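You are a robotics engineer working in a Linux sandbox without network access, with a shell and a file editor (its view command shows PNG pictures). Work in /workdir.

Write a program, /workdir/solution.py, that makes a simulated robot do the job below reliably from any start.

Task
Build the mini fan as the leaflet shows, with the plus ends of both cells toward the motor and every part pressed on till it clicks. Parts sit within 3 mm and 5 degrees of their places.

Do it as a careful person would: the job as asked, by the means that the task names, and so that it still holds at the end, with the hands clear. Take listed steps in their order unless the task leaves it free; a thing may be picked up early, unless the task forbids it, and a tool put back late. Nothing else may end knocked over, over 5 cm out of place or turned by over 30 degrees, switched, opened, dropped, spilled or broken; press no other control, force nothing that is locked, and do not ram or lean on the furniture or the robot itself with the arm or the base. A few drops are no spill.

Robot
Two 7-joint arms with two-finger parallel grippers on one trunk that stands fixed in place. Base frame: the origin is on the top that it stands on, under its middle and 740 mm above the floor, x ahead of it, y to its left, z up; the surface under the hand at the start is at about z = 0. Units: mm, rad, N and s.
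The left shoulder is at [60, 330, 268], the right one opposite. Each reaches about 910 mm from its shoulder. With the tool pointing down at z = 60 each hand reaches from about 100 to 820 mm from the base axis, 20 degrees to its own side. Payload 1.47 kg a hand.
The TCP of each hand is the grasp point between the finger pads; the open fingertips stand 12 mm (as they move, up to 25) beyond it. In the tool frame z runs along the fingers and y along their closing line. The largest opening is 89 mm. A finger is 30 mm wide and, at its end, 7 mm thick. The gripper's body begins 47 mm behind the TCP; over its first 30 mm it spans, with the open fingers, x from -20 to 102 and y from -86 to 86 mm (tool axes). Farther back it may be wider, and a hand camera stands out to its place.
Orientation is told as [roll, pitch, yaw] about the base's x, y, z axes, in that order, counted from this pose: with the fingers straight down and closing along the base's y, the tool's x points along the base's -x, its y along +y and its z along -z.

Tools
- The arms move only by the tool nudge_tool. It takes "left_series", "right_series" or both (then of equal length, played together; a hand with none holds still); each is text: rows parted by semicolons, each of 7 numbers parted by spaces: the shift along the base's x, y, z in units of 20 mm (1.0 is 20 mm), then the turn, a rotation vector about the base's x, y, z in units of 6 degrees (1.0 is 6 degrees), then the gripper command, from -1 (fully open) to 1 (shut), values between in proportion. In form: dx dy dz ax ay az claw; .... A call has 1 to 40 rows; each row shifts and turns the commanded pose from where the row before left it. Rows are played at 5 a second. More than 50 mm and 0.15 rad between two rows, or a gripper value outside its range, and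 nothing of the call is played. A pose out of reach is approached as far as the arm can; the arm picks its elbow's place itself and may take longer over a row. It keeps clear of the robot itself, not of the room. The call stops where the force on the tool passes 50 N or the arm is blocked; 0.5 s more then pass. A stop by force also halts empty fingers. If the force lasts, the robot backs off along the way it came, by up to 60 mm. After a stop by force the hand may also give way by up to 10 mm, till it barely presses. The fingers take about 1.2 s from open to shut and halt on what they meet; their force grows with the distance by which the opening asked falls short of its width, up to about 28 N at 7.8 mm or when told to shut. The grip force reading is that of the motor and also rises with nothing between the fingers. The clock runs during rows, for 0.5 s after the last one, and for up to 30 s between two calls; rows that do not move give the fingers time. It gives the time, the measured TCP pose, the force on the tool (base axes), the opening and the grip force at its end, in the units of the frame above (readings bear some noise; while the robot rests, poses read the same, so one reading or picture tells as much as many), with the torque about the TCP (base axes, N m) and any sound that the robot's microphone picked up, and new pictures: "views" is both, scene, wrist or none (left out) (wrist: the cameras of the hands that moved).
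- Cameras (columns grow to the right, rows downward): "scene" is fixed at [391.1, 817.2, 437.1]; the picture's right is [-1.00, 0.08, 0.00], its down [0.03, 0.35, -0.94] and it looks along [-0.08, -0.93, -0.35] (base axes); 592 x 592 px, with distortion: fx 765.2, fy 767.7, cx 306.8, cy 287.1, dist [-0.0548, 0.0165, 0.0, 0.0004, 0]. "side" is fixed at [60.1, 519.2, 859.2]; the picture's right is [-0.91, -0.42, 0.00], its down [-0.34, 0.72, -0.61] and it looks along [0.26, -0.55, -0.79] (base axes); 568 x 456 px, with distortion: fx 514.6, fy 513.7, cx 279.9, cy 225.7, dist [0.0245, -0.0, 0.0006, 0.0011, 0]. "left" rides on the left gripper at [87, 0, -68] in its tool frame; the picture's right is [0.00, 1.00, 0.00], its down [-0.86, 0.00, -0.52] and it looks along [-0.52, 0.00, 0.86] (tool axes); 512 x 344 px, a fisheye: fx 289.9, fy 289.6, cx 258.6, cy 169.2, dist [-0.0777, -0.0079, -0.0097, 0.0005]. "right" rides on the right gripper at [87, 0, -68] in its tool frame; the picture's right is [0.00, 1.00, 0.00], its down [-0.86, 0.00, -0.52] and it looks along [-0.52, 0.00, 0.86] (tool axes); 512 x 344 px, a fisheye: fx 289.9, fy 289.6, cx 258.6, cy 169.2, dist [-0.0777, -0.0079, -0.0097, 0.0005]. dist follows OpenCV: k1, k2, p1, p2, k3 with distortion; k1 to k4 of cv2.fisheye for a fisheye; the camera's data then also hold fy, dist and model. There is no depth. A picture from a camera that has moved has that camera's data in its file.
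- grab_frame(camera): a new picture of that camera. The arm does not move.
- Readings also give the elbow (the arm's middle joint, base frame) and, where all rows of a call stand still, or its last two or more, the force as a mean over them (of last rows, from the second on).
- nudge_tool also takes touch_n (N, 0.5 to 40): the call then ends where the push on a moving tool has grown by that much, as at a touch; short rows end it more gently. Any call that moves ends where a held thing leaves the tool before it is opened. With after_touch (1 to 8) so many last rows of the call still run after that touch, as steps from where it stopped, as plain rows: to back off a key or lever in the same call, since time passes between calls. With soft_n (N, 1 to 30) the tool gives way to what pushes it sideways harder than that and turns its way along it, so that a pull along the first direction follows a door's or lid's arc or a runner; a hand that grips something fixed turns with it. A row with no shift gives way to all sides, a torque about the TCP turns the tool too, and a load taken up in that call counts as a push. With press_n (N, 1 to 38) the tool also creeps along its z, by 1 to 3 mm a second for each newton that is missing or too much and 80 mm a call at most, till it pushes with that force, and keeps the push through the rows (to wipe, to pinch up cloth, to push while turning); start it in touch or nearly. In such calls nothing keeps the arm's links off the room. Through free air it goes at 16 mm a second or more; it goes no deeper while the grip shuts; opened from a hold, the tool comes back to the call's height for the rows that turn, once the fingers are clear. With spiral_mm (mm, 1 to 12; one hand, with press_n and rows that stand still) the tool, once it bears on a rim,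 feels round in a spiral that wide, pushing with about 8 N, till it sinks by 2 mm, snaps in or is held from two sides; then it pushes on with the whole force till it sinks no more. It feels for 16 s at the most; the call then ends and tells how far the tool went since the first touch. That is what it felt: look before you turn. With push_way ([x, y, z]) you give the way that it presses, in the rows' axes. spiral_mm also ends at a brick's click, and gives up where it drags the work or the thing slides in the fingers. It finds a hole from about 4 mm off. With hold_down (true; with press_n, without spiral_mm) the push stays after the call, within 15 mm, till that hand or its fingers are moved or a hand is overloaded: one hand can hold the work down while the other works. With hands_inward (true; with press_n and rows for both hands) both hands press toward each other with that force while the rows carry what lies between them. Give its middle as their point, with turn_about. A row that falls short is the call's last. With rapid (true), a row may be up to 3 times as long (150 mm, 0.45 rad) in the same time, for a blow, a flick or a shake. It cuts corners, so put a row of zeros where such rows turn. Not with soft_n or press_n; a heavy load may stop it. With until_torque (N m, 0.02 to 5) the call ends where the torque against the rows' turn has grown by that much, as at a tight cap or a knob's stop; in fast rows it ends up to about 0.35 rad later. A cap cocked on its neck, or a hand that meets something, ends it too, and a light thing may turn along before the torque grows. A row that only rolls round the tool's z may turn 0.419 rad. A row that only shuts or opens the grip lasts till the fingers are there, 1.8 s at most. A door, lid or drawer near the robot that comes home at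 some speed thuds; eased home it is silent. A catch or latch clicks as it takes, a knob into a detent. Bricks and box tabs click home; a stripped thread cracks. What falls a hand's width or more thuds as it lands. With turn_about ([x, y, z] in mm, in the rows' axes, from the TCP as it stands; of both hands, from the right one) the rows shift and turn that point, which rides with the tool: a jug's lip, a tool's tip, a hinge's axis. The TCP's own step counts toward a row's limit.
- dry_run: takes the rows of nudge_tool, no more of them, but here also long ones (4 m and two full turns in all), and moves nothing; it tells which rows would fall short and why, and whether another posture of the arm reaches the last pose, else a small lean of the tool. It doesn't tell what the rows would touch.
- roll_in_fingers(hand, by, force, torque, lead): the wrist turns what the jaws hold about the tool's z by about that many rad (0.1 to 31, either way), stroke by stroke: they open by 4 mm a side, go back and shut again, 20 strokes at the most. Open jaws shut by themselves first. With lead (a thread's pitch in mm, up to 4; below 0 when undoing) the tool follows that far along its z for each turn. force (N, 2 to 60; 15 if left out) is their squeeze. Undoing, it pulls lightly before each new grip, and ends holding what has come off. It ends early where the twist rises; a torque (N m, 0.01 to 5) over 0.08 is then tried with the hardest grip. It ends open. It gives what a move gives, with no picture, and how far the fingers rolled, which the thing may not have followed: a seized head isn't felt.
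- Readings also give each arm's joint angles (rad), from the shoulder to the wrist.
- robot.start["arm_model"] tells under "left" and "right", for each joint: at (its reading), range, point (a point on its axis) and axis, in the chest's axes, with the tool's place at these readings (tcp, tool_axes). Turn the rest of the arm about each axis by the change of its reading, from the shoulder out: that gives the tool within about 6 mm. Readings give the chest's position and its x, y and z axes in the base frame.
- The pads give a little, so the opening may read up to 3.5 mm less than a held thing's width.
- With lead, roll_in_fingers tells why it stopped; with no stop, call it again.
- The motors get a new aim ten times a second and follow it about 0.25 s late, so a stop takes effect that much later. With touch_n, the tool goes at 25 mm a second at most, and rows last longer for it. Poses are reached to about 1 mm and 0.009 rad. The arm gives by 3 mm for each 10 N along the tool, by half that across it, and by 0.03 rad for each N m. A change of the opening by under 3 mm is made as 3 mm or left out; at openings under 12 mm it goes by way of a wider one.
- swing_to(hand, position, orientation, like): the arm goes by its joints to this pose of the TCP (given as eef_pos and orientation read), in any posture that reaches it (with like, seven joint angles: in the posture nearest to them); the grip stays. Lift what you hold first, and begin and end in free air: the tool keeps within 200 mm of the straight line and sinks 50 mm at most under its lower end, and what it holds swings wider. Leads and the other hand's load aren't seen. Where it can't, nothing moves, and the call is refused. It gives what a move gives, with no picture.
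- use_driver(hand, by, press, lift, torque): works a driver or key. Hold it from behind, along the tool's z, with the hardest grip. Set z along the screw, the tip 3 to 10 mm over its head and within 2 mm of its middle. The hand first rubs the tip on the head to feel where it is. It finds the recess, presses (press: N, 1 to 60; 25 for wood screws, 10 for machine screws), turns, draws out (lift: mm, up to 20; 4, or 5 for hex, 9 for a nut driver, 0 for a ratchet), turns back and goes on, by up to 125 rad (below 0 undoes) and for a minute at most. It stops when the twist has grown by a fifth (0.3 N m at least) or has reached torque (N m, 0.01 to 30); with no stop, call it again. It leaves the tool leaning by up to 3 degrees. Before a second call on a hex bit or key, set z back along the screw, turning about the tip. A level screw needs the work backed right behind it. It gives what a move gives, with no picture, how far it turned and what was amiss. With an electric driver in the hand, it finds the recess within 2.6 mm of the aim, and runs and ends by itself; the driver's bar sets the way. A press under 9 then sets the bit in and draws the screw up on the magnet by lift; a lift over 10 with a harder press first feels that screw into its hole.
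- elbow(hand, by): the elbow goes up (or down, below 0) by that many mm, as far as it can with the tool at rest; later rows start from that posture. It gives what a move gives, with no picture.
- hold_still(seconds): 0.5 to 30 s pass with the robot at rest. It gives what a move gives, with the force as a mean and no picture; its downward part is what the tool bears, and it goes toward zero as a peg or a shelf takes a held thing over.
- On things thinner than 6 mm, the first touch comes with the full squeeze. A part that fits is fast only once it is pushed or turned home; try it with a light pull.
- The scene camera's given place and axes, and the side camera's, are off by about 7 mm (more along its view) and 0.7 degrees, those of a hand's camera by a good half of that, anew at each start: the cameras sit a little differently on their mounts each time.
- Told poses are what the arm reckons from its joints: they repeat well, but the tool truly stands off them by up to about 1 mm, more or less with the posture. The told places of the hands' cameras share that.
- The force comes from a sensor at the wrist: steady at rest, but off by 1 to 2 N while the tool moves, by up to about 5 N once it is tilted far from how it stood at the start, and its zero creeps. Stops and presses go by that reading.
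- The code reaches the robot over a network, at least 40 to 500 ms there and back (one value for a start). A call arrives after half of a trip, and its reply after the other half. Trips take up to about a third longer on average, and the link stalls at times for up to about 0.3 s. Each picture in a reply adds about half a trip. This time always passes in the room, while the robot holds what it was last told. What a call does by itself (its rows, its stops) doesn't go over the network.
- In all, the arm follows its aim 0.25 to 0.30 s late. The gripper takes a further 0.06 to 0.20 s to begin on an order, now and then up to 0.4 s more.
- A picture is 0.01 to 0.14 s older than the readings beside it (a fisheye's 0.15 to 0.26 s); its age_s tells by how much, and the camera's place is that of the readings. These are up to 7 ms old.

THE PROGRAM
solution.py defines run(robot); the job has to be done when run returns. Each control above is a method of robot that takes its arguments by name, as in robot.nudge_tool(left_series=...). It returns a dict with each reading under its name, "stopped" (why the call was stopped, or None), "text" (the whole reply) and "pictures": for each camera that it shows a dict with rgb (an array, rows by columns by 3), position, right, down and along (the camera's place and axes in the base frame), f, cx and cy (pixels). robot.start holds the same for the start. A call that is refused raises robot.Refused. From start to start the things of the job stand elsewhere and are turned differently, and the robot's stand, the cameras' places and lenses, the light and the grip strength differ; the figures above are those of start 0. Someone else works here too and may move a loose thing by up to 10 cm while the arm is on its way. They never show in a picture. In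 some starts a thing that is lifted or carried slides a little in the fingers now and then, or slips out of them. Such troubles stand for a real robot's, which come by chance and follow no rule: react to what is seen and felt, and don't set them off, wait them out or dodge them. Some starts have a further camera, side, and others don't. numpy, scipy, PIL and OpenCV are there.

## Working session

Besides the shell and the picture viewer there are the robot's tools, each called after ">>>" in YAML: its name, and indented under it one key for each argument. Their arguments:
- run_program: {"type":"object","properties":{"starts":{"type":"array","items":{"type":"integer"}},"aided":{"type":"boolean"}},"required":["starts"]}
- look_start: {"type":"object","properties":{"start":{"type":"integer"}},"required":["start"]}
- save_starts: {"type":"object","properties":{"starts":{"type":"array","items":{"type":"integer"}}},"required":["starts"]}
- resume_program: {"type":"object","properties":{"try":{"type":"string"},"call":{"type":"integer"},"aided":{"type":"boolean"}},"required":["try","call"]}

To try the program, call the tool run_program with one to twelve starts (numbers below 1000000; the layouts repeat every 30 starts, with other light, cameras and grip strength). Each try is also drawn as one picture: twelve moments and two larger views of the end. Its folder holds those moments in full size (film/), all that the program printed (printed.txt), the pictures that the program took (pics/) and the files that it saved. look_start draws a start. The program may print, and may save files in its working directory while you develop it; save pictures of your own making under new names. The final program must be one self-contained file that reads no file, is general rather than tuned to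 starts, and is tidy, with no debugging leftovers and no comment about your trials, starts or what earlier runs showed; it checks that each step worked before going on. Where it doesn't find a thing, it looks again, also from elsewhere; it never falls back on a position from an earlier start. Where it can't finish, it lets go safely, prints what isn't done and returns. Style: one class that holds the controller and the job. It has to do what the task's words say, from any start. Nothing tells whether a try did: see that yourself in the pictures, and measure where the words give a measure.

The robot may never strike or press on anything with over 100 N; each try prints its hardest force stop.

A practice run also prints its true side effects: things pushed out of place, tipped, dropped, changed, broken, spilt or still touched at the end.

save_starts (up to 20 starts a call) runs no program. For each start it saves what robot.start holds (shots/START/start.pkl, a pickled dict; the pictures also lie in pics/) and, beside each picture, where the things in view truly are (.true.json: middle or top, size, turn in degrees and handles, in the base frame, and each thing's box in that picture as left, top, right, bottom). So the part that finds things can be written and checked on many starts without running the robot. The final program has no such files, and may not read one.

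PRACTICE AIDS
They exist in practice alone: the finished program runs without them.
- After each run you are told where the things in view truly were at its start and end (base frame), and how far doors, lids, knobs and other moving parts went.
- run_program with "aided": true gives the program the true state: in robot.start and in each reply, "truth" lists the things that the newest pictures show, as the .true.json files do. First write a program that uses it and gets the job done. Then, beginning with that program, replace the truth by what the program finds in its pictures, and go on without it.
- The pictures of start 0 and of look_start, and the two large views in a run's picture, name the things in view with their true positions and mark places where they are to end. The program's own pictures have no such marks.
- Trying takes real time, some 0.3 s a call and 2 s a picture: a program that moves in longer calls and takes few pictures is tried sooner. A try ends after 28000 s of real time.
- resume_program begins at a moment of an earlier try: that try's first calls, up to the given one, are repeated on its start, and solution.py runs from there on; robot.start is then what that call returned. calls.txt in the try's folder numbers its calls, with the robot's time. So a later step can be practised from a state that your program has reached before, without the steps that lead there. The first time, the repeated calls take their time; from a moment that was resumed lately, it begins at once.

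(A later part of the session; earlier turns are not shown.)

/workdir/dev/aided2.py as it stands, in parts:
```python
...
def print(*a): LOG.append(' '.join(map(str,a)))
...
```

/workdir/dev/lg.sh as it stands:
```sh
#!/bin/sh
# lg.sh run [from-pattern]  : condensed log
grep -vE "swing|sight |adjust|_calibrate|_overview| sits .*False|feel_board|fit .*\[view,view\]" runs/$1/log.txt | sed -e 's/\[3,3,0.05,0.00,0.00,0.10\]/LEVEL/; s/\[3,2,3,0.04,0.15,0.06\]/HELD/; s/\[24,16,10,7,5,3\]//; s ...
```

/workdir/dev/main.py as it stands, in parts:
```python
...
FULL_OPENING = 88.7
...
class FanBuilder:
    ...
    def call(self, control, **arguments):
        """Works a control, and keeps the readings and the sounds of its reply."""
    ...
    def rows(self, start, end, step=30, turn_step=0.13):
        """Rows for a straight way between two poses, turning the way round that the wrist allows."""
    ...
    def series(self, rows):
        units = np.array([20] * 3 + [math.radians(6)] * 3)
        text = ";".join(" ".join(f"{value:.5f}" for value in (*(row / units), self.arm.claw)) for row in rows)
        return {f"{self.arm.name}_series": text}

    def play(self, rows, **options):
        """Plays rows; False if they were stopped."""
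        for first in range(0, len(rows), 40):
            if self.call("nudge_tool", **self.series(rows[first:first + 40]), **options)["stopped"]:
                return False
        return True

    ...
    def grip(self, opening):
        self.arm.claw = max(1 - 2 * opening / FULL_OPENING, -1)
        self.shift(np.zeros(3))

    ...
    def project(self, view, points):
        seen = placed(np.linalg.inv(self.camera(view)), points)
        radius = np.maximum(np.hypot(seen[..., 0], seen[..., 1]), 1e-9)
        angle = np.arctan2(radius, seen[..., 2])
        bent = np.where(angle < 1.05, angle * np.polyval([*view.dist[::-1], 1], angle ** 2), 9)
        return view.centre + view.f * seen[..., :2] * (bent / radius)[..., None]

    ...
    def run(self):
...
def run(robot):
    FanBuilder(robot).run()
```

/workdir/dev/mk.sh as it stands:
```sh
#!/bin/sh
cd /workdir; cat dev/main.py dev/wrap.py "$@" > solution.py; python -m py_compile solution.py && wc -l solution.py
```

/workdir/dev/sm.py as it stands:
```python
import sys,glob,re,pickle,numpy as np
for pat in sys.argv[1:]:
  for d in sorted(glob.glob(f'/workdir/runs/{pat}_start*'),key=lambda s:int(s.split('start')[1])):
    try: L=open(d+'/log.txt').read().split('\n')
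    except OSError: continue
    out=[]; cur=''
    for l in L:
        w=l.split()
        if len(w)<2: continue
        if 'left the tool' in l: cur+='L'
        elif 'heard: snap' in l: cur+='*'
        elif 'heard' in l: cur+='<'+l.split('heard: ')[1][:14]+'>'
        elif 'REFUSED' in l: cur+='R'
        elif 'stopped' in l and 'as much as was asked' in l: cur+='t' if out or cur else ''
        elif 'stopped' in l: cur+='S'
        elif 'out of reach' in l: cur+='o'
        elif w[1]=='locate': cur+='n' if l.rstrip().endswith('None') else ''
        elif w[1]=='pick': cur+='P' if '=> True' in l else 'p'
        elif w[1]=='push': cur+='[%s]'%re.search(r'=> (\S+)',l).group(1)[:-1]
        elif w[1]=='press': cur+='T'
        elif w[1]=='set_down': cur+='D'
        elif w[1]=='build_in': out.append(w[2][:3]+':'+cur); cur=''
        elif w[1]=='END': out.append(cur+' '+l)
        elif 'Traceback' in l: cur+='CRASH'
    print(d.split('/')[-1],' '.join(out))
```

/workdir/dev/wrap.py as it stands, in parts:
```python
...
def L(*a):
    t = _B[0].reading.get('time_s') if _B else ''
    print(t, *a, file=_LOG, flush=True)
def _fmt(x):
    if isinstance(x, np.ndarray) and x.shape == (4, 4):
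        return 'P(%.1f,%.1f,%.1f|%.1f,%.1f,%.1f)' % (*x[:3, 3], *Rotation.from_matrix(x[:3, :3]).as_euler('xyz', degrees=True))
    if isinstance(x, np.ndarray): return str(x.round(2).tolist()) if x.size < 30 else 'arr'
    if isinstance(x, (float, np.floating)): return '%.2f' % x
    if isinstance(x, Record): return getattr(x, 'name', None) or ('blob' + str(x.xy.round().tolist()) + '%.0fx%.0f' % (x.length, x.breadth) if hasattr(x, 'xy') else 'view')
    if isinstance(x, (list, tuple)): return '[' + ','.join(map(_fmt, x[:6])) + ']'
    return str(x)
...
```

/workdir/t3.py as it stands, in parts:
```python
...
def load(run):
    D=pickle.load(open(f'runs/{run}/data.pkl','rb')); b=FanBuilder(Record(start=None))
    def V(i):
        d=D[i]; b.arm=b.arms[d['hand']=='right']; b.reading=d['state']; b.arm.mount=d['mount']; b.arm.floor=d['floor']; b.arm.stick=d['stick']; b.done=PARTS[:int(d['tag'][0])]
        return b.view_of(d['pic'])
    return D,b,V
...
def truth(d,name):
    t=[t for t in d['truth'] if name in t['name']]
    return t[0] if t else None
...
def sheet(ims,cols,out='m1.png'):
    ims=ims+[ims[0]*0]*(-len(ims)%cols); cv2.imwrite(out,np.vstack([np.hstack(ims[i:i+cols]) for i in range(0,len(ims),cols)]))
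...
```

View /workdir/m1.png

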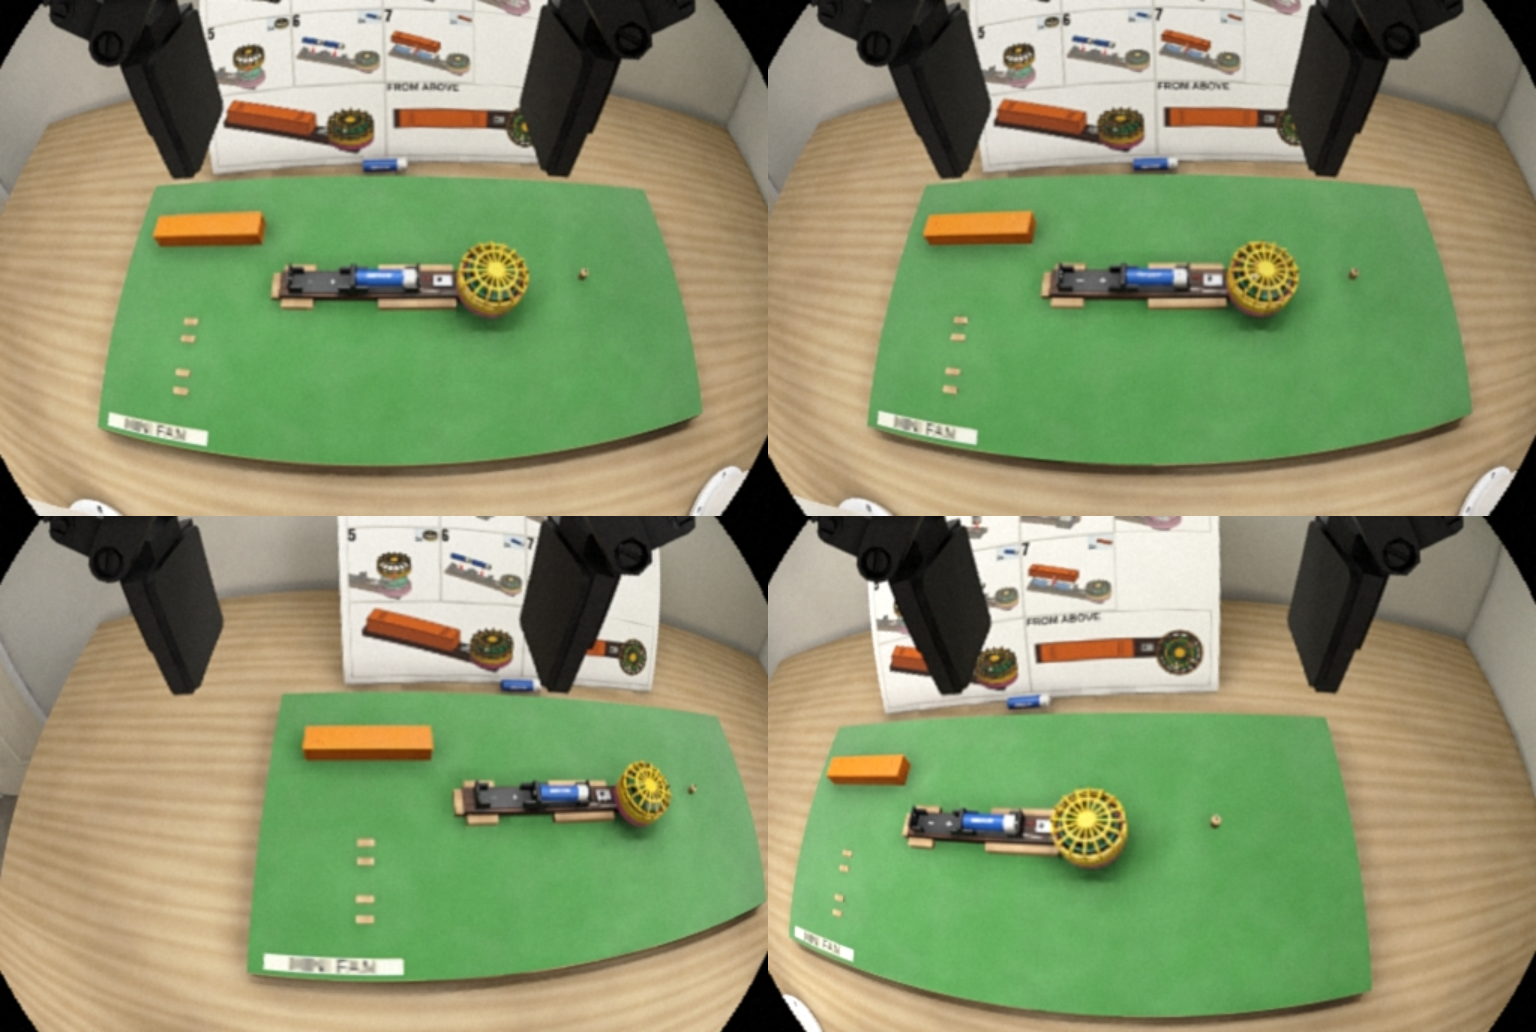

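```bash
cd /workdir; cat > dev/x_drop.py <<'E'

# practice only: lets go of parts at a random point of their first carry
import zlib
DROP = __DROP__
def TEST(b):
    rng = np.random.default_rng(zlib.crc32(np.array(b.robot.start['left_joint angles']).tobytes()) + __SEED__)
    left = dict(DROP); play = b.play
    def dropping(rows, **o):
        up = sys._getframe(2).f_code.co_name == 'carry'
        if up and b.held and left.get(b.held.part.name) and len(rows) > 5:
            left[b.held.part.name] -= 1
            k = int(rng.integers(0, len(rows) - 3)); part = b.held.part
            key = b.arm.name + '_series'
            text = b.series(rows[:k])[key] + ';' if k else ''
            b.arm.claw = 1 - 2 * min(part.width + 8, 88) / FULL_OPENING
            b.call('nudge_tool', **{key: text + b.series(rows[k:k + 3])[key]})
            b.grip(0)
            L('FORCED left the tool', part.name, k, len(rows), _fmt(b.pose))
            return False
        return play(rows, **o)
    b.play = dropping
    b.run()
E
cat > dev/drop.sh <<'E'
#!/bin/sh
# drop.sh "{'dish':1}" seed
cd /workdir; sed -e "s/__DROP__/$1/; s/__SEED__/$2/" dev/x_drop.py > /tmp/x.py; dev/mk.sh /tmp/x.py
E
chmod +x dev/drop.sh; dev/drop.sh "{'dish':1,'propeller':1,'cage':1,'first cell':1,'second cell':1,'cover':1}" 1
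```

```text
953 solution.py
```

>>> run_program:
  starts: [11,12,13,14,16,17,21,24]
  aided: true

```text
start 11: the program ran to its end; ended at 691 s after 578 calls; force stops 0; side effects: none; picture: runs/022_start11/film.png
truly, at the start (base frame, mm): fan motor middle [280.0, -145.0, 42.0], turned -90.0 degrees; guard dish middle [285.0, -220.0, 31.0], turned -90.0 degrees; fan propeller middle [370.0, -140.0, 41.0], turned -90.0 degrees; guard cage middle [385.0, -220.0, 36.0], turned -90.0 degrees; blue cell middle [265.0, 230.0, 32.0], turned -90.0 degrees; blue cell middle [315.0, 230.0, 32.0], turned -90.0 degrees; battery cover middle [420.0, 230.0, 35.0], turned -90.0 degrees; fan stick middle [357.0, 45.0, 38.0], turned -90.0 degrees; mini fan board middle [350.0, 25.0, 21.0], turned -90.0 degrees; mini fan leaflet middle [613.0, 21.0, 133.0], turned -91.0 degrees
truly, at the end (base frame, mm): fan motor middle [352.0, -36.0, 45.0], turned -91.0 degrees; guard dish middle [352.0, -36.0, 47.0], turned -90.0 degrees; fan propeller middle [352.0, -36.0, 61.0], turned -58.0 degrees; guard cage middle [352.0, -36.0, 60.0], turned -90.0 degrees; blue cell middle [360.0, 52.0, 45.0], turned -89.0 degrees; blue cell middle [360.0, 108.0, 44.0], turned -90.0 degrees; battery cover middle [360.0, 80.0, 45.0], turned -90.0 degrees
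The fan is built: all seven parts clicked home.

start 12: the program ran to its end; ended at 2048 s after 2013 calls; force stops 0; side effects: none; picture: runs/022_start12/film.png
truly, at the start (base frame, mm): fan motor middle [280.0, -145.0, 42.0], turned -90.0 degrees; guard dish middle [285.0, -220.0, 31.0], turned -90.0 degrees; fan propeller middle [370.0, -140.0, 41.0], turned -90.0 degrees; guard cage middle [385.0, -220.0, 36.0], turned -90.0 degrees; blue cell middle [265.0, 230.0, 32.0], turned -90.0 degrees; blue cell middle [315.0, 230.0, 32.0], turned -90.0 degrees; battery cover middle [420.0, 230.0, 35.0], turned -90.0 degrees; fan stick middle [357.0, 45.0, 38.0], turned -90.0 degrees; mini fan board middle [350.0, 25.0, 21.0], turned -90.0 degrees; mini fan leaflet middle [625.0, 76.0, 133.0], turned -89.0 degrees
truly, at the end (base frame, mm): fan motor middle [354.0, -36.0, 45.0], turned -89.0 degrees; guard dish middle [354.0, -36.0, 47.0], turned -91.0 degrees; fan propeller middle [312.0, -110.0, 31.0], turned 101.0 degrees; guard cage middle [385.0, -220.0, 36.0], turned -90.0 degrees; blue cell middle [265.0, 230.0, 32.0], turned -90.0 degrees; blue cell middle [315.0, 230.0, 32.0], turned -90.0 degrees; battery cover middle [420.0, 230.0, 35.0], turned -90.0 degrees
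Stopped: the propeller did not click home. Not fitted: propeller, cage, first cell, second cell, cover

start 13: the program ran to its end; ended at 2272 s after 1956 calls; force stops 0; side effects: none; picture: runs/022_start13/film.png
truly, at the start (base frame, mm): fan motor middle [230.0, -145.0, 42.0], turned -90.0 degrees; guard dish middle [235.0, -220.0, 31.0], turned -90.0 degrees; fan propeller middle [320.0, -140.0, 41.0], turned -90.0 degrees; guard cage middle [335.0, -220.0, 36.0], turned -90.0 degrees; blue cell middle [215.0, 230.0, 32.0], turned -90.0 degrees; blue cell middle [265.0, 230.0, 32.0], turned -90.0 degrees; battery cover middle [370.0, 230.0, 35.0], turned -90.0 degrees; fan stick middle [307.0, 45.0, 38.0], turned -90.0 degrees; mini fan leaflet middle [572.0, 36.0, 133.0], turned -89.0 degrees; mini fan board middle [300.0, 25.0, 21.0], turned -90.0 degrees
truly, at the end (base frame, mm): fan motor middle [304.0, -36.0, 45.0], turned -90.0 degrees; guard dish middle [304.0, -36.0, 47.0], turned -89.0 degrees; fan propeller middle [224.0, -61.0, 31.0], turned 79.0 degrees; guard cage middle [335.0, -220.0, 36.0], turned -90.0 degrees; blue cell middle [215.0, 230.0, 32.0], turned -90.0 degrees; blue cell middle [265.0, 230.0, 32.0], turned -90.0 degrees; battery cover middle [370.0, 230.0, 35.0], turned -90.0 degrees
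Stopped: the propeller did not click home. Not fitted: propeller, cage, first cell, second cell, cover

start 14: the program ran to its end; ended at 748 s after 572 calls; force stops 0; side effects: none; picture: runs/022_start14/film.png
truly, at the start (base frame, mm): fan motor middle [280.0, -145.0, 42.0], turned -90.0 degrees; guard dish middle [285.0, -220.0, 31.0], turned -90.0 degrees; fan propeller middle [370.0, -140.0, 41.0], turned -90.0 degrees; guard cage middle [385.0, -220.0, 36.0], turned -90.0 degrees; blue cell middle [265.0, 230.0, 32.0], turned -90.0 degrees; blue cell middle [315.0, 230.0, 32.0], turned -90.0 degrees; battery cover middle [420.0, 230.0, 35.0], turned -90.0 degrees; fan stick middle [357.0, 45.0, 38.0], turned -90.0 degrees; mini fan leaflet middle [619.0, 40.0, 133.0], turned -91.0 degrees; mini fan board middle [350.0, 25.0, 21.0], turned -90.0 degrees
truly, at the end (base frame, mm): fan motor middle [352.0, -37.0, 45.0], turned -90.0 degrees; guard dish middle [352.0, -37.0, 47.0], turned -90.0 degrees; fan propeller middle [352.0, -37.0, 61.0], turned -138.0 degrees; guard cage middle [352.0, -37.0, 60.0], turned -90.0 degrees; blue cell middle [360.0, 107.0, 44.0], turned -91.0 degrees; blue cell middle [360.0, 51.0, 44.0], turned -91.0 degrees; battery cover middle [360.0, 79.0, 45.0], turned -90.0 degrees
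The fan is built: all seven parts clicked home.

start 16: the program ran to its end; ended at 2363 s after 2308 calls; force stops 0; side effects: none; picture: runs/022_start16/film.png
truly, at the start (base frame, mm): fan motor middle [280.0, -145.0, 42.0], turned -90.0 degrees; guard dish middle [285.0, -220.0, 31.0], turned -90.0 degrees; fan propeller middle [370.0, -140.0, 41.0], turned -90.0 degrees; guard cage middle [385.0, -220.0, 36.0], turned -90.0 degrees; blue cell middle [265.0, 230.0, 32.0], turned -90.0 degrees; blue cell middle [315.0, 230.0, 32.0], turned -90.0 degrees; battery cover middle [420.0, 230.0, 35.0], turned -90.0 degrees; fan stick middle [357.0, 45.0, 38.0], turned -90.0 degrees; mini fan board middle [350.0, 25.0, 21.0], turned -90.0 degrees; mini fan leaflet middle [620.0, 63.0, 133.0], turned -91.0 degrees
truly, at the end (base frame, mm): fan motor middle [353.0, -37.0, 45.0], turned -90.0 degrees; guard dish middle [353.0, -37.0, 47.0], turned -90.0 degrees; fan propeller middle [353.0, -37.0, 61.0], turned -90.0 degrees; guard cage middle [353.0, -37.0, 60.0], turned -88.0 degrees; blue cell middle [361.0, 107.0, 44.0], turned -90.0 degrees; blue cell middle [361.0, 51.0, 44.0], turned -90.0 degrees; battery cover middle [412.0, 221.0, 35.0], turned -90.0 degrees
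Stopped: the cover did not click home. Not fitted: cover

start 17: the program ran to its end; ended at 988 s after 687 calls; force stops 0; side effects: none; picture: runs/022_start17/film.png
truly, at the start (base frame, mm): fan motor middle [280.0, -145.0, 42.0], turned -90.0 degrees; guard dish middle [285.0, -220.0, 31.0], turned -90.0 degrees; fan propeller middle [370.0, -140.0, 41.0], turned -90.0 degrees; guard cage middle [385.0, -220.0, 36.0], turned -90.0 degrees; blue cell middle [265.0, 230.0, 32.0], turned -90.0 degrees; blue cell middle [315.0, 230.0, 32.0], turned -90.0 degrees; battery cover middle [420.0, 230.0, 35.0], turned -90.0 degrees; fan stick middle [357.0, 45.0, 38.0], turned -90.0 degrees; mini fan leaflet middle [631.0, 63.0, 133.0], turned -91.0 degrees; mini fan board middle [350.0, 25.0, 21.0], turned -90.0 degrees
truly, at the end (base frame, mm): fan motor middle [353.0, -38.0, 45.0], turned -90.0 degrees; guard dish middle [353.0, -38.0, 47.0], turned -90.0 degrees; fan propeller middle [353.0, -38.0, 61.0], turned -82.0 degrees; guard cage middle [353.0, -38.0, 60.0], turned -89.0 degrees; blue cell middle [322.0, 138.0, 32.0], turned -89.0 degrees; blue cell middle [360.0, 50.0, 44.0], turned -91.0 degrees; battery cover middle [420.0, 230.0, 35.0], turned -90.0 degrees
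Stopped: the second cell did not click home. Not fitted: second cell, cover

start 21: the program ran to its end; ended at 907 s after 639 calls; force stops 0; side effects: none; picture: runs/022_start21/film.png
truly, at the start (base frame, mm): fan motor middle [280.0, -45.0, 42.0], turned -90.0 degrees; guard dish middle [285.0, -120.0, 31.0], turned -90.0 degrees; fan propeller middle [370.0, -40.0, 41.0], turned -90.0 degrees; guard cage middle [385.0, -120.0, 36.0], turned -90.0 degrees; blue cell middle [265.0, 330.0, 32.0], turned -90.0 degrees; blue cell middle [315.0, 330.0, 32.0], turned -90.0 degrees; battery cover middle [420.0, 330.0, 35.0], turned -90.0 degrees; mini fan leaflet middle [620.0, 167.0, 133.0], turned -93.0 degrees; fan stick middle [357.0, 145.0, 38.0], turned -90.0 degrees; mini fan board middle [350.0, 125.0, 21.0], turned -90.0 degrees
truly, at the end (base frame, mm): fan motor middle [353.0, 64.0, 45.0], turned -89.0 degrees; guard dish middle [353.0, 64.0, 47.0], turned -90.0 degrees; fan propeller middle [353.0, 64.0, 61.0], turned -126.0 degrees; guard cage middle [353.0, 64.0, 60.0], turned -87.0 degrees; blue cell middle [360.0, 208.0, 44.0], turned -90.0 degrees; blue cell middle [360.0, 152.0, 45.0], turned -90.0 degrees; battery cover middle [360.0, 180.0, 45.0], turned -90.0 degrees
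The fan is built: all seven parts clicked home.

start 24: the program ran to its end; ended at 2066 s after 1963 calls; force stops 0; side effects: none; picture: runs/022_start24/film.png
truly, at the start (base frame, mm): fan motor middle [280.0, -45.0, 42.0], turned -90.0 degrees; guard dish middle [285.0, -120.0, 31.0], turned -90.0 degrees; fan propeller middle [370.0, -40.0, 41.0], turned -90.0 degrees; guard cage middle [385.0, -120.0, 36.0], turned -90.0 degrees; blue cell middle [265.0, 330.0, 32.0], turned -90.0 degrees; blue cell middle [315.0, 330.0, 32.0], turned -90.0 degrees; battery cover middle [420.0, 330.0, 35.0], turned -90.0 degrees; mini fan leaflet middle [620.0, 146.0, 133.0], turned -87.0 degrees; fan stick middle [357.0, 145.0, 38.0], turned -90.0 degrees; mini fan board middle [350.0, 125.0, 21.0], turned -90.0 degrees
truly, at the end (base frame, mm): fan motor middle [354.0, 62.0, 45.0], turned -89.0 degrees; guard dish middle [354.0, 62.0, 47.0], turned -89.0 degrees; fan propeller middle [288.0, 111.0, 31.0], turned 111.0 degrees; guard cage middle [385.0, -120.0, 36.0], turned -90.0 degrees; blue cell middle [265.0, 330.0, 32.0], turned -90.0 degrees; blue cell middle [315.0, 330.0, 32.0], turned -90.0 degrees; battery cover middle [420.0, 330.0, 35.0], turned -90.0 degrees
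Stopped: the propeller did not click home. Not fitted: propeller, cage, first cell, second cell, cover
```

```bash
cd /workdir; python dev/sm.py 022 | cut -c1-420; for s in 12 13 24; do echo == $s; grep -A8 "FORCED left the tool propeller" runs/022_start$s/log.txt | grep -E "FORCED|pic|locate" | cut -c1-200; done
```

```text
022_start11 mot:P[11.0][11.0]*[0.0] dis:PLP*[-1.1] pro:PLpP*[-0.0] cag:PLP*[-0.1] fir:PLP*[-0.1] sec:P*[-0.1] cov:PLP*[0.2]  691.2 END done 7
022_start12 mot:P*[-0.9] dis:PLP*[-2.3] PLP[7.2][7.1][7.5][7.4][7.3][7.3][7.1][7.1]tDP[7.6][7.6][7.4][7.5][7.5][7.5][7.4][7.6]tDP[7.3][7.3][7.2][7.2][7.3][7.2][7.2][7.3]tDP[7.4][7.5][7.6][7.6][7.4][7.5][7.5][7.6]tDP[7.7][7.5][7.5][7.5][7.6][7.6][7.6][7.6]tDP[7.5][7.3][7.5][7.4][7.3][7.4][7.4][7.4]tDP[7.3][7.4][7.3][7.1][7.3][7.2][7.2][7.2]tDP[7.6][7.6][7.4][7.6][7.7][7.5][7.6][7.4]tDP[7.3][7.3][7.2][7.3][7.4][7.4][7.
022_start13 mot:P*[-0.1] dis:PLP*[-0.2] PLP[7.6][7.6][7.5][7.4][7.6][7.6][7.6][-3.1]P[9.7][9.5][9.3][9.4][9.2][9.4][9.1][9.3]tDP[7.4][7.4][7.4][7.3][7.3][7.3][7.2][7.3]tDP[6.9][7.1][7.0][7.0][7.0][6.9][7.0][7.8]tDP[7.8][7.5][7.6][7.6][7.6][7.5][7.5][7.5]tDP[7.8][7.5][7.5][7.5][7.5][7.6][7.4][7.6]tDP[7.4][7.5][7.4][7.3][7.4][7.5][7.5][7.4]tDP[7.3][7.3][7.4][7.3][7.5][7.3][7.3][7.3]tDP[7.2][7.1][7.2][7.3][7.3][7.3][7.2
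022_start14 mot:P*[-0.3] dis:PLP*[-1.1] pro:PLP*[-1.0] cag:PLP*[-0.0] fir:PLP*[-1.3] sec:PLP*[-0.5] cov:PLP[15.8]*[-0.1]  748.0 END done 7
022_start16 mot:P*[-0.2] dis:PLpP*[-1.0] pro:PLP*[0.0] cag:PLP*[-0.3] fir:PLP[3.4]*[-0.9]T sec:PLP[3.9]*[-0.1]T PLP[15.9][15.9][15.8][15.8][15.9][15.6][15.7][15.8]tDP[15.9][15.9][15.9][15.9][15.8][16.0][16.0][16.1]tDP[15.8][16.0][16.0][16.1][16.2][16.1][16.2][16.0]tDP[15.9][15.7][15.9][15.9][16.0][16.0][15.9][15.8]tDP[15.8][15.7][15.7][15.7][15.6][15.7][15.9][15.6]tDP[16.0][15.9][16.0][16.2][15.9][16.0][16.3][16.5]tD
022_start17 mot:P*[-0.1] dis:PLP*[-0.4] pro:PLP*[-0.1] cag:PLP*[-0.0] fir:PLP[5.0]*[-0.5]T tptptptptptptptptptptptptptptptp 987.5 END done 5
022_start21 mot:PLP*[-0.1] dis:PLtpP*[-0.4] pro:PLP*[-0.7] cag:PLP*[-0.8] fir:PLP*[0.3] sec:PLP*[-0.1] cov:PLP*[0.1]  906.7 END done 7
022_start24 mot:P*[-0.1] dis:PLP*[-0.1] PLP[7.6][7.4][7.3][8.3][8.5][8.5][8.5][8.4]tDP[7.5][7.4][7.6][7.6][7.7][7.6][7.5][7.5]tDP[7.6][8.6][7.8][7.9][7.8][7.6][7.6][7.8]tDP[7.6][7.5][7.6][7.7][7.5][7.5][7.3][7.5]tDP[7.4][7.5][7.4][7.3][7.4][7.4][7.3][7.4]tDP[7.5][7.5][7.7][7.5][7.6][7.5][7.6][7.5]tDP[7.5][7.6][7.6][7.6][7.4][7.4][7.5][7.4]tDP[7.3][7.6][7.3][7.5][7.3][7.5][7.4][7.6]tDP[7.5][7.7][7.4][7.6][7.5][7.6][7.
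== 12
258.3 FORCED left the tool propeller 3 7 P(351.2,-37.2,98.1|0.2,0.0,-90.3)
266.6    pic 35 2_overview [([361.0, -115.0, 31.0], 101.0, 180, 25.0)]
270.1    pic 36 2_survey [([361.0, -115.0, 31.0], 101.0, 180, 25.0)]
272.9    pic 37 2_survey [([361.0, -115.0, 31.0], 101.0, 180, 25.0)]
== 13
277.8 FORCED left the tool propeller 3 7 P(301.6,-36.2,98.3|0.0,-0.3,-90.0)
286.9    pic 35 2_overview [([299.0, -101.0, 31.0], 72.0, 180, 25.0)]
290.9    pic 36 2_survey [([299.0, -101.0, 31.0], 72.0, 180, 25.0)]
294.2    pic 37 2_survey [([299.0, -101.0, 31.0], 72.0, 180, 25.0)]
== 24
273.8 FORCED left the tool propeller 8 13 P(351.0,63.3,103.3|0.6,1.0,-90.1)
282.4    pic 35 2_overview [([371.0, -11.0, 31.0], 113.0, 180, 25.0)]
286.1    pic 36 2_survey [([371.0, -11.0, 31.0], 113.0, 180, 25.0)]
289.0    pic 37 2_survey [([371.0, -11.0, 31.0], 113.0, 180, 25.0)]
```

```bash
cd /workdir; W=330 dev/lg.sh 022_start16 | awk '/build_in second/{f=1} f' | head -40; echo; W=400 dev/lg.sh 020_start8 | awk '/build_in second/{f=1} f' | grep -E "push|check_hold|pick|inspect"
```

```text
618.7 build_in second cell => None 
622.9    pic 85 6_survey [([420,230,35],-90,0,25.0)]
625.8    pic 86 6_survey [([420,230,35],-90,0,25.0)]
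625.8 locate cover [view,view] blob[422,238]110x30 => P(420.8,228.1,25.8|-0,-0,-90.6) 
631.7    pic 87 6_pick [([420,230,35],-90,0,25.0)]
631.7 fit cover P(420.8,228.1,25.8|-0,-0,-90.6) LEVEL => [P(420.7,228.3,25.8|-0,-0,-90.6),0.99] 
634.5    pic 88 6_pick [([420,230,35],-91,0,25.0)]
634.5 fit cover P(420.7,228.3,25.8|-0,-0,-90.6) [3,3,0.05,0,0,0] => [P(420.8,228.3,25.8|-0,-0,-91.0),0.67] 
634.5 fit cover P(420.8,228.3,25.8|-0,-0,-91.0) [3,0.50,3,0.00,0.15,0.00] => [P(420.9,228.7,25.2|-0,0.3,-91.2),0.79] 
634.5 pick cover P(420.8,228.1,25.8|-0,-0,-90.6) => True P(0.5,-0.3,-31.3|-0,0.4,179.6) P(420.5,228.1,57.1|0,0.4,89.4) w25.5
640.5 FORCED left the tool cover 4 9 P(361.8,77.5,92.0|0,0.3,90.5)
640.5 insert cover => False 
652.2    pic 90 6_survey [([418,116,35],-97,180,25.0)]
655.1    pic 91 6_survey [([418,116,35],-97,180,25.0)]
655.1 locate cover [view,view] blob[420,124]113x30 => P(417.9,113.7,25.8|0,-0,-98.1) 
660.7    pic 92 6_pick [([418,116,35],-97,180,25.0)]
660.7 fit cover P(417.9,113.7,25.8|0,-0,-98.1) LEVEL => [P(418.1,114.2,25.8|0,-0,-98.1),1.00] 
663.3    pic 93 6_pick [([418,116,35],-98,180,25.0)]
663.3 fit cover P(418.1,114.2,25.8|0.3,-0,-98.0) [3,3,0.05,0,0,0] => [P(418.1,114,25.9|0.3,-0,-98.5),0.68] 
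663.3 fit cover P(418.1,114,25.9|0.3,-0,-98.5) [3,0.50,3,0.00,0.15,0.00] => [P(418.3,113.8,26.3|0.3,-0.3,-98.8),0.82] 
663.3 pick cover P(417.9,113.7,25.8|0,-0,-98.1) => True P(0.2,-0.2,-31.1|-0,0.3,179.5) P(417.8,114,57.0|-0.3,0.3,82.0) w25.5
667.7    pic 94 6_check_hold [([360,79,70],-90,180,59.0)]
667.7 fit cover P(360.7,77,61.0|-0.3,-0.4,-90.6) [3,0.50,3,0.00,0.15,0.00]  => [P(360.9,76.7,60.4|-0.3,-0.3,-90.7),0.76] 
667.7 check_hold  => None P(-0.1,-0.3,-31.7|-0,0.5,179.4) P(360.5,77.2,91.7|0.2,0.4,90.2) w25.5
675.5 push cover P(360.8,77.6,67.4|-0,0.5,90.4) 22 => 15.97 
679.0    pic 95 6_check_hold [([361,79,71],-89,180,61.0)]
679.0 fit cover P(361.3,76.6,61.4|-0.2,-0.3,-90.2) [3,0.50,3,0.00,0.15,0.00]  => [P(361.3,76.8,61.6|-0.2,-0.2,-90.2),0.80] 
679.0 check_hold  => None P(-0.1,-0.3,-31.7|-0,0.5,179.4) P(360.9,77.1,92.7|0.2,0.4,90.7) w25.5
686.4 push cover P(360.8,77.6,67.4|-0,0.5,90.4) 22 => 15.97 
689.8    pic 96 6_check_hold [([362,77,70],-90,180,60.0)]
689.8 fit cover P(362.1,75.4,61.4|-0,-0.2,-90.5) [3,0.50,3,0.00,0.15,0.00]  => [P(362.1,75.6,61.7|-0,-0.1,-90.5),0.79] 
689.8 check_hold  => None P(-0.1,-0.3,-31.7|-0,0.5,179.4) P(361.6,75.9,92.7|0,0.4,90.4) w25.5
696.1 push cover P(360.8,76.3,67.4|-0,0.5,90.4) 22 => 15.87 
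699.5    pic 97 6_check_hold [([361,80,70],-90,180,60.0)]
699.5 fit cover P(361.6,78.2,61.2|-0,-0.2,-90.5) [3,0.50,3,0.00,0.15,0.00]  => [P(361.7,78.2,61.3|-0.1,-0.1,-90.5),0.78] 
699.5 check_hold  => None P(-0.1,-0.3,-31.7|-0,0.5,179.4) P(361.1,78.7,92.5|0,0.4,90.4) w25.5
706.7 push cover P(360.8,78.9,67.4|-0,0.5,90.4) 22 => 15.87 
710.1    pic 98 6_check_hold [([363,79,70],-90,180,60.0)]
710.1 fit cover P(363.1,76.7,60.9|-0,-0.2,-90.5) [3,0.50,3,0.00,0.15,0.00]  => [P(363.3,76.7,61.4|-0.1,-0.2,-90.4),0.80] 
710.1 check_hold  => None P(-0.1,-0.3,-31.7|-0,0.5,179.4) P(362.6,77.2,92.2|0,0.4,90.4) w25.5

565.3    pic 68 6_pick [([370,280,35],-90,0,25.0)]
568.3    pic 69 6_pick [([370,280,35],-90,0,25.0)]
568.3 pick cover P(370.1,279.1,25.5|-0,0,-89.9) => True P(0.1,0.7,-31.2|0,0.2,-180.0) P(370.3,279.3,56.7|0,0.2,90.4) w25.6
573.9    pic 70 6_check_hold [([311,130,69],-90,0,59.0)]
573.9 check_hold  => None P(0.1,0.7,-31.2|0,0.2,-180.0) P(311.7,128.9,91.3|-0.1,0,89.9) w25.6
582.0 push cover P(311.5,129,66.6|-0,0.2,90.0) 22 => 16.12 16.7:-0 16.2:4(0.4,0.3|-0,-0|0.15,0.02) 16.2:5(0.4,0.3|0,1|0.16,0.00) 16.1:9(0.3,0.3|0,2|0.20,0.04) 16.5:1
585.7    pic 71 6_check_hold [([311,129,69],-90,0,59.0)]
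585.7 check_hold  => None P(0.1,0.7,-31.2|0,0.2,-180.0) P(311.2,128.4,91.1|0,0,89.9) w25.6
591.9 push cover P(311.5,129,66.6|-0,0.2,90.0) 22 => 16.12 17.0:-0 16.2:3(0.7,-0.4|-1,0|0.13,0.01) 16.1:7(0.6,-0.4|-0,2|0.17,0.06) 16.3:1
595.7    pic 72 6_check_hold [([311,129,67],-90,0,57.0)]
595.7 check_hold  => None P(-0.6,0.4,-34.7|-0,0.2,-180.0) P(311.3,127.8,91.9|0,0,90.4) w25.6
620.1 push cover P(311.1,128.4,70.0|-0,0.2,90.0) 22 => 0.20 17.0:0 15.3:0 14.8:1 12.5:0 11.4:0 10.1:-0 9.1:-0 8.3:0 7.1:0 5.7:0 4.8:0 4.9:0 3.8:-0 2.2:-0 1.5:1 1.5:3(0.3,-0.4|-1,0|-0.03,-0.06) 1.5:4(0.4,-0.2|-0,-1|-0.04,-0.01) 1.4:7(0.5,-0.3|-0,1|0.00,-0.01) 1.4:8(0.5,-0.4|-0,-0|-0.01,0.02) 1.2:14(0.5,-0.4|-2,1|0.05,0.08) 1.1:13(0.3,-0.3|-0,-2|0.04,0.00) 0.2:17(-0.1,-0.4|-1,1|0.14,0.11) 0.2:1
629.9    pic 73 6_inspect [([310,130,45],-90,0,35.0)]
```

```bash
cd /workdir; python - <<'E'
from t3 import *
ims=[]
def crop(b,v,xyz,half=70,sc=3):
    c=b.project(v,np.array([xyz],float))[0]; c=np.clip(c,half,np.array([512,344])-half).astype(int)
    im=v.rgb[c[1]-half:c[1]+half,c[0]-half:c[0]+half,::-1].astype(np.uint8)
    return cv2.resize(np.ascontiguousarray(im[::-1,::-1]),(380,380),interpolation=cv2.INTER_CUBIC)
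for run,idx,name,half in (('022_start12',(36,37),'propeller',60),('022_start14',None,'propeller',60),('022_start16',(85,86,90,91),'cover',110),('022_start13',(36,37),'propeller',60),('022_start17',None,'propeller',60)):
    D,b,V=load(run)
    if idx is None: idx=[i for i,d in enumerate(D) if d['tag']=='2_survey'][-2:]
    for i in idx:
        t=truth(D[i],name); print(run,i,t['centre'],t['tilt'],t['foot_top_z'])
        ims.append(crop(b,V(i),t['centre'],half))
sheet(ims,4)
E
```

```text
022_start12 36 [361.0, -115.0, 31.0] 180 [25.0, 36.0]
022_start12 37 [361.0, -115.0, 31.0] 180 [25.0, 36.0]
022_start14 36 [364.0, -130.0, 36.0] 17 [21.0, 51.0]
022_start14 37 [364.0, -130.0, 36.0] 17 [21.0, 51.0]
022_start16 85 [420.0, 230.0, 35.0] 0 [25.0, 45.0]
022_start16 86 [420.0, 230.0, 35.0] 0 [25.0, 45.0]
022_start16 90 [418.0, 116.0, 35.0] 180 [25.0, 45.0]
022_start16 91 [418.0, 116.0, 35.0] 180 [25.0, 45.0]
022_start13 36 [299.0, -101.0, 31.0] 180 [25.0, 36.0]
022_start13 37 [299.0, -101.0, 31.0] 180 [25.0, 36.0]
022_start17 36 [356.0, -89.0, 31.0] 0 [25.0, 36.0]
022_start17 37 [356.0, -89.0, 31.0] 0 [25.0, 36.0]
```

View /workdir/m1.png

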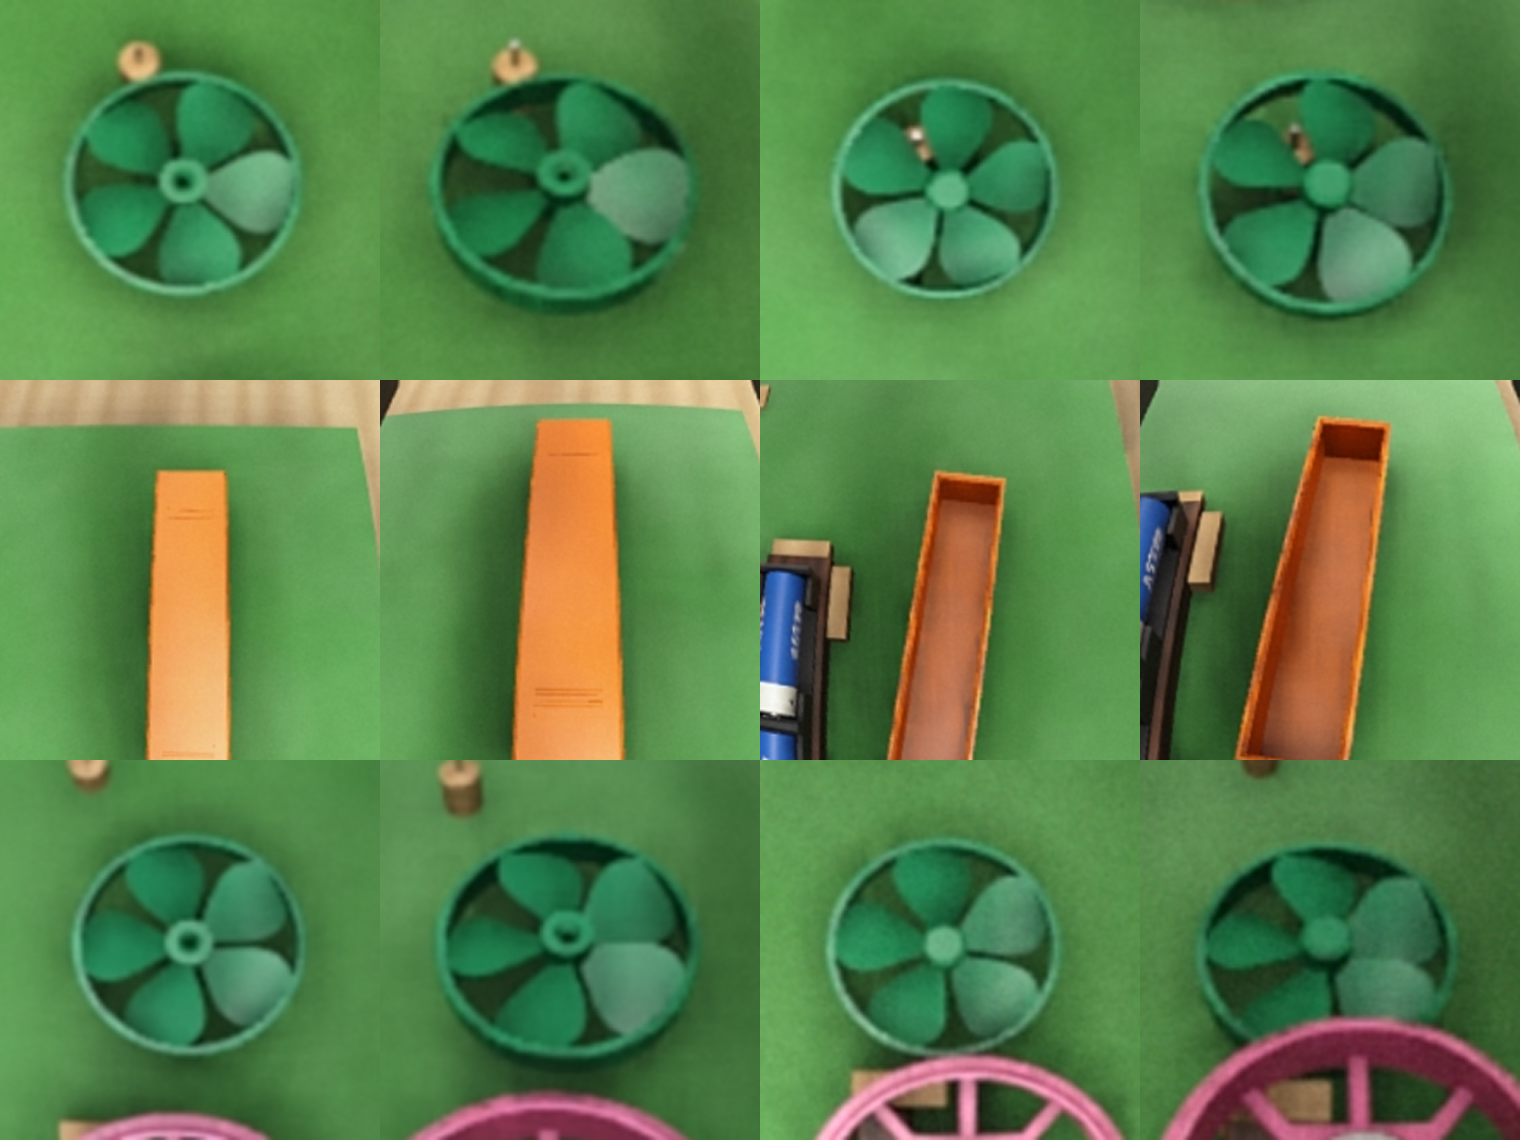

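```bash
cd /workdir; cat >> t3.py <<'E'
def crop(b,v,xyz,half=70,size=380,img=None):
    c=b.project(v,np.array([xyz],float))[0]; c=np.clip(c,half,np.array([512,344])-half).astype(int)
    im=(v.rgb if img is None else img)[c[1]-half:c[1]+half,c[0]-half:c[0]+half,::-1].astype(np.uint8)
    return cv2.resize(np.ascontiguousarray(im[::-1,::-1]),(size,size),interpolation=cv2.INTER_CUBIC)
E
python - <<'E'
from t3 import *
ims=[];ms=[]
D,b,V=load('021_start0')
idx=[i for i,d in enumerate(D) if d['tag']=='0_TEST']
for i in idx[:6]:
    v=V(i); t=truth(D[i],'motor'); ims.append(crop(b,v,t['centre'],40,250))
    m=np.dstack([v.masks['warm'],v.masks['board']*.4,v.masks['grey']])*255; ms.append(crop(b,v,t['centre'],40,250,m))
print(t)
D,b,V=load('022_start17')
idx=[i for i,d in enumerate(D) if d['tag']=='5_survey'][:6]
cs=[crop(b,V(i),[330,138,32],90,250) for i in idx]
sheet(ims+ms+cs,6)
E
W=260 dev/lg.sh 022_start17 | awk '/build_in first/{f=1} f' | head -14; W=300 dev/lg.sh 022_start11 | head -20
```

```text
{'name': 'fan motor', 'centre': [227.0, -6.0, 35.0], 'size': [20.0, 15.0, 34.0], 'yaw': -90.0, 'tilt': 90, 'foot_top_z': [24.0, 46.0]}
612.4 build_in first cell => None 
618.6    pic 67 5_survey [([322,138,32],-89,86,25.0),([360,52,44],-91,5,37.0)]
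630.5    pic 69 5_survey [([322,138,32],-89,86,25.0),([360,52,44],-91,5,37.0)]
634.1    pic 70 5_survey [([322,138,32],-89,86,25.0),([360,52,44],-91,5,37.0)]
634.1 locate second cell [view,view] blob[322,146]41x14 => P(320.8,138.8,31.8|-0,-0,-89.1) 
636.5    !! nudge_tool stopped in row 5 (left hand): the force on the tool changed by as much as was asked; the commanded pose now lies on the row's line,as far along as the tool got
639.0 pick second cell P(320.8,138.8,31.8|-0,-0,-89.1) => False EMPTY
652.9    pic 72 5_survey [([322,138,32],-89,86,25.0),([360,52,44],-91,5,37.0)]
656.6    pic 73 5_survey [([322,138,32],-89,86,25.0),([360,52,44],-91,5,37.0)]
656.6 locate second cell [view,view] blob[322,146]40x14 => P(320.8,139,31.8|-0,-0,-88.9) 
658.9    !! nudge_tool stopped in row 5 (left hand): the force on the tool changed by as much as was asked; the commanded pose now lies on the row's line,as far along as the tool got
661.4 pick second cell P(320.8,139,31.8|-0,-0,-88.9) => False EMPTY
675.1    pic 75 5_survey [([322,138,32],-89,86,25.0),([360,51,44],-91,5,37.0)]
678.8    pic 76 5_survey [([322,138,32],-89,86,25.0),([360,51,44],-91,5,37.0)]
13.3 sight_stick view => P(359.5,78.5,25.0|0,0,-90.0) 
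69.2 sight_stick view => P(356,74,25.0|0,0,-90.0) 
119.0    pic 14 0_survey [([280,-145,42],-90,0,25.0)]
122.1    pic 15 0_survey [([280,-145,42],-90,0,25.0)]
122.1 locate motor [view,view] blob[282,-144]19x14 => P(280.4,-144.3,25.1|0,-0,-88.7) 
129.6    pic 16 0_pick [([280,-145,42],-90,0,25.0)]
129.6 fit motor P(280.4,-144.3,25.1|0,-0,-88.7) LEVEL => [P(280.5,-144.9,25.1|-0,-0,-88.9),0.83] 
132.4    pic 17 0_pick [([280,-145,42],-90,0,25.0)]
132.4 fit motor P(280.5,-144.9,25.1|-0,-0,-88.6) [3,3,0.05,0,0,0] => [P(280.5,-145,25.1|-0,-0,-88.6),0.65] 
132.4 fit motor P(280.5,-145,25.1|-0,-0,-88.6) [3,0.50,3,0.00,0.15,0.00] => [P(280.5,-145.6,24.6|0,-0.6,-88.6),0.69] 
132.4 pick motor P(280.4,-144.3,25.1|0,-0,-88.7) => True P(0.5,0.4,-41.7|-0,-0.2,0.0) P(280.1,-144.6,66.8|0,0.2,-88.6) w15.1
137.9    pic 18 0_check_hold [([353,-36,77],-91,0,60.0)]
137.9 fit motor P(352.8,-36.9,59.5|-0.2,-0.7,-89.7) [3,0.50,3,0.00,0.15,0.00]  => [P(353,-36.9,59.4|-0.2,-0.4,-89.7),0.63] 
137.9 check_hold  => None P(0.5,0.4,-41.7|-0,-0.2,0.0) P(352.6,-35.9,101.7|-0.2,0.1,-89.7) w15.1
147.1 push motor P(352.7,-36,69.8|0,0.2,-89.7) 22 => 11.09 
150.9    pic 19 0_check_hold [([352,-36,78],-91,0,60.0)]
150.9 fit motor P(352.7,-36.6,60.0|-0.2,-0.7,-89.7) [3,0.50,3,0.00,0.15,0.00]  => [P(352.6,-36.4,60.0|-0.2,-0.5,-89.7),0.56] 
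150.9 check_hold  => None P(0.5,0.4,-41.7|-0,-0.2,0.0) P(352.5,-35.6,102.2|-0.2,0.1,-89.7) w15.1
160.8 push motor P(352.7,-36,69.8|0,0.2,-89.7) 22 => 11.09 
164.7    pic 20 0_check_hold [([353,-37,77],-91,0,60.0)]
```

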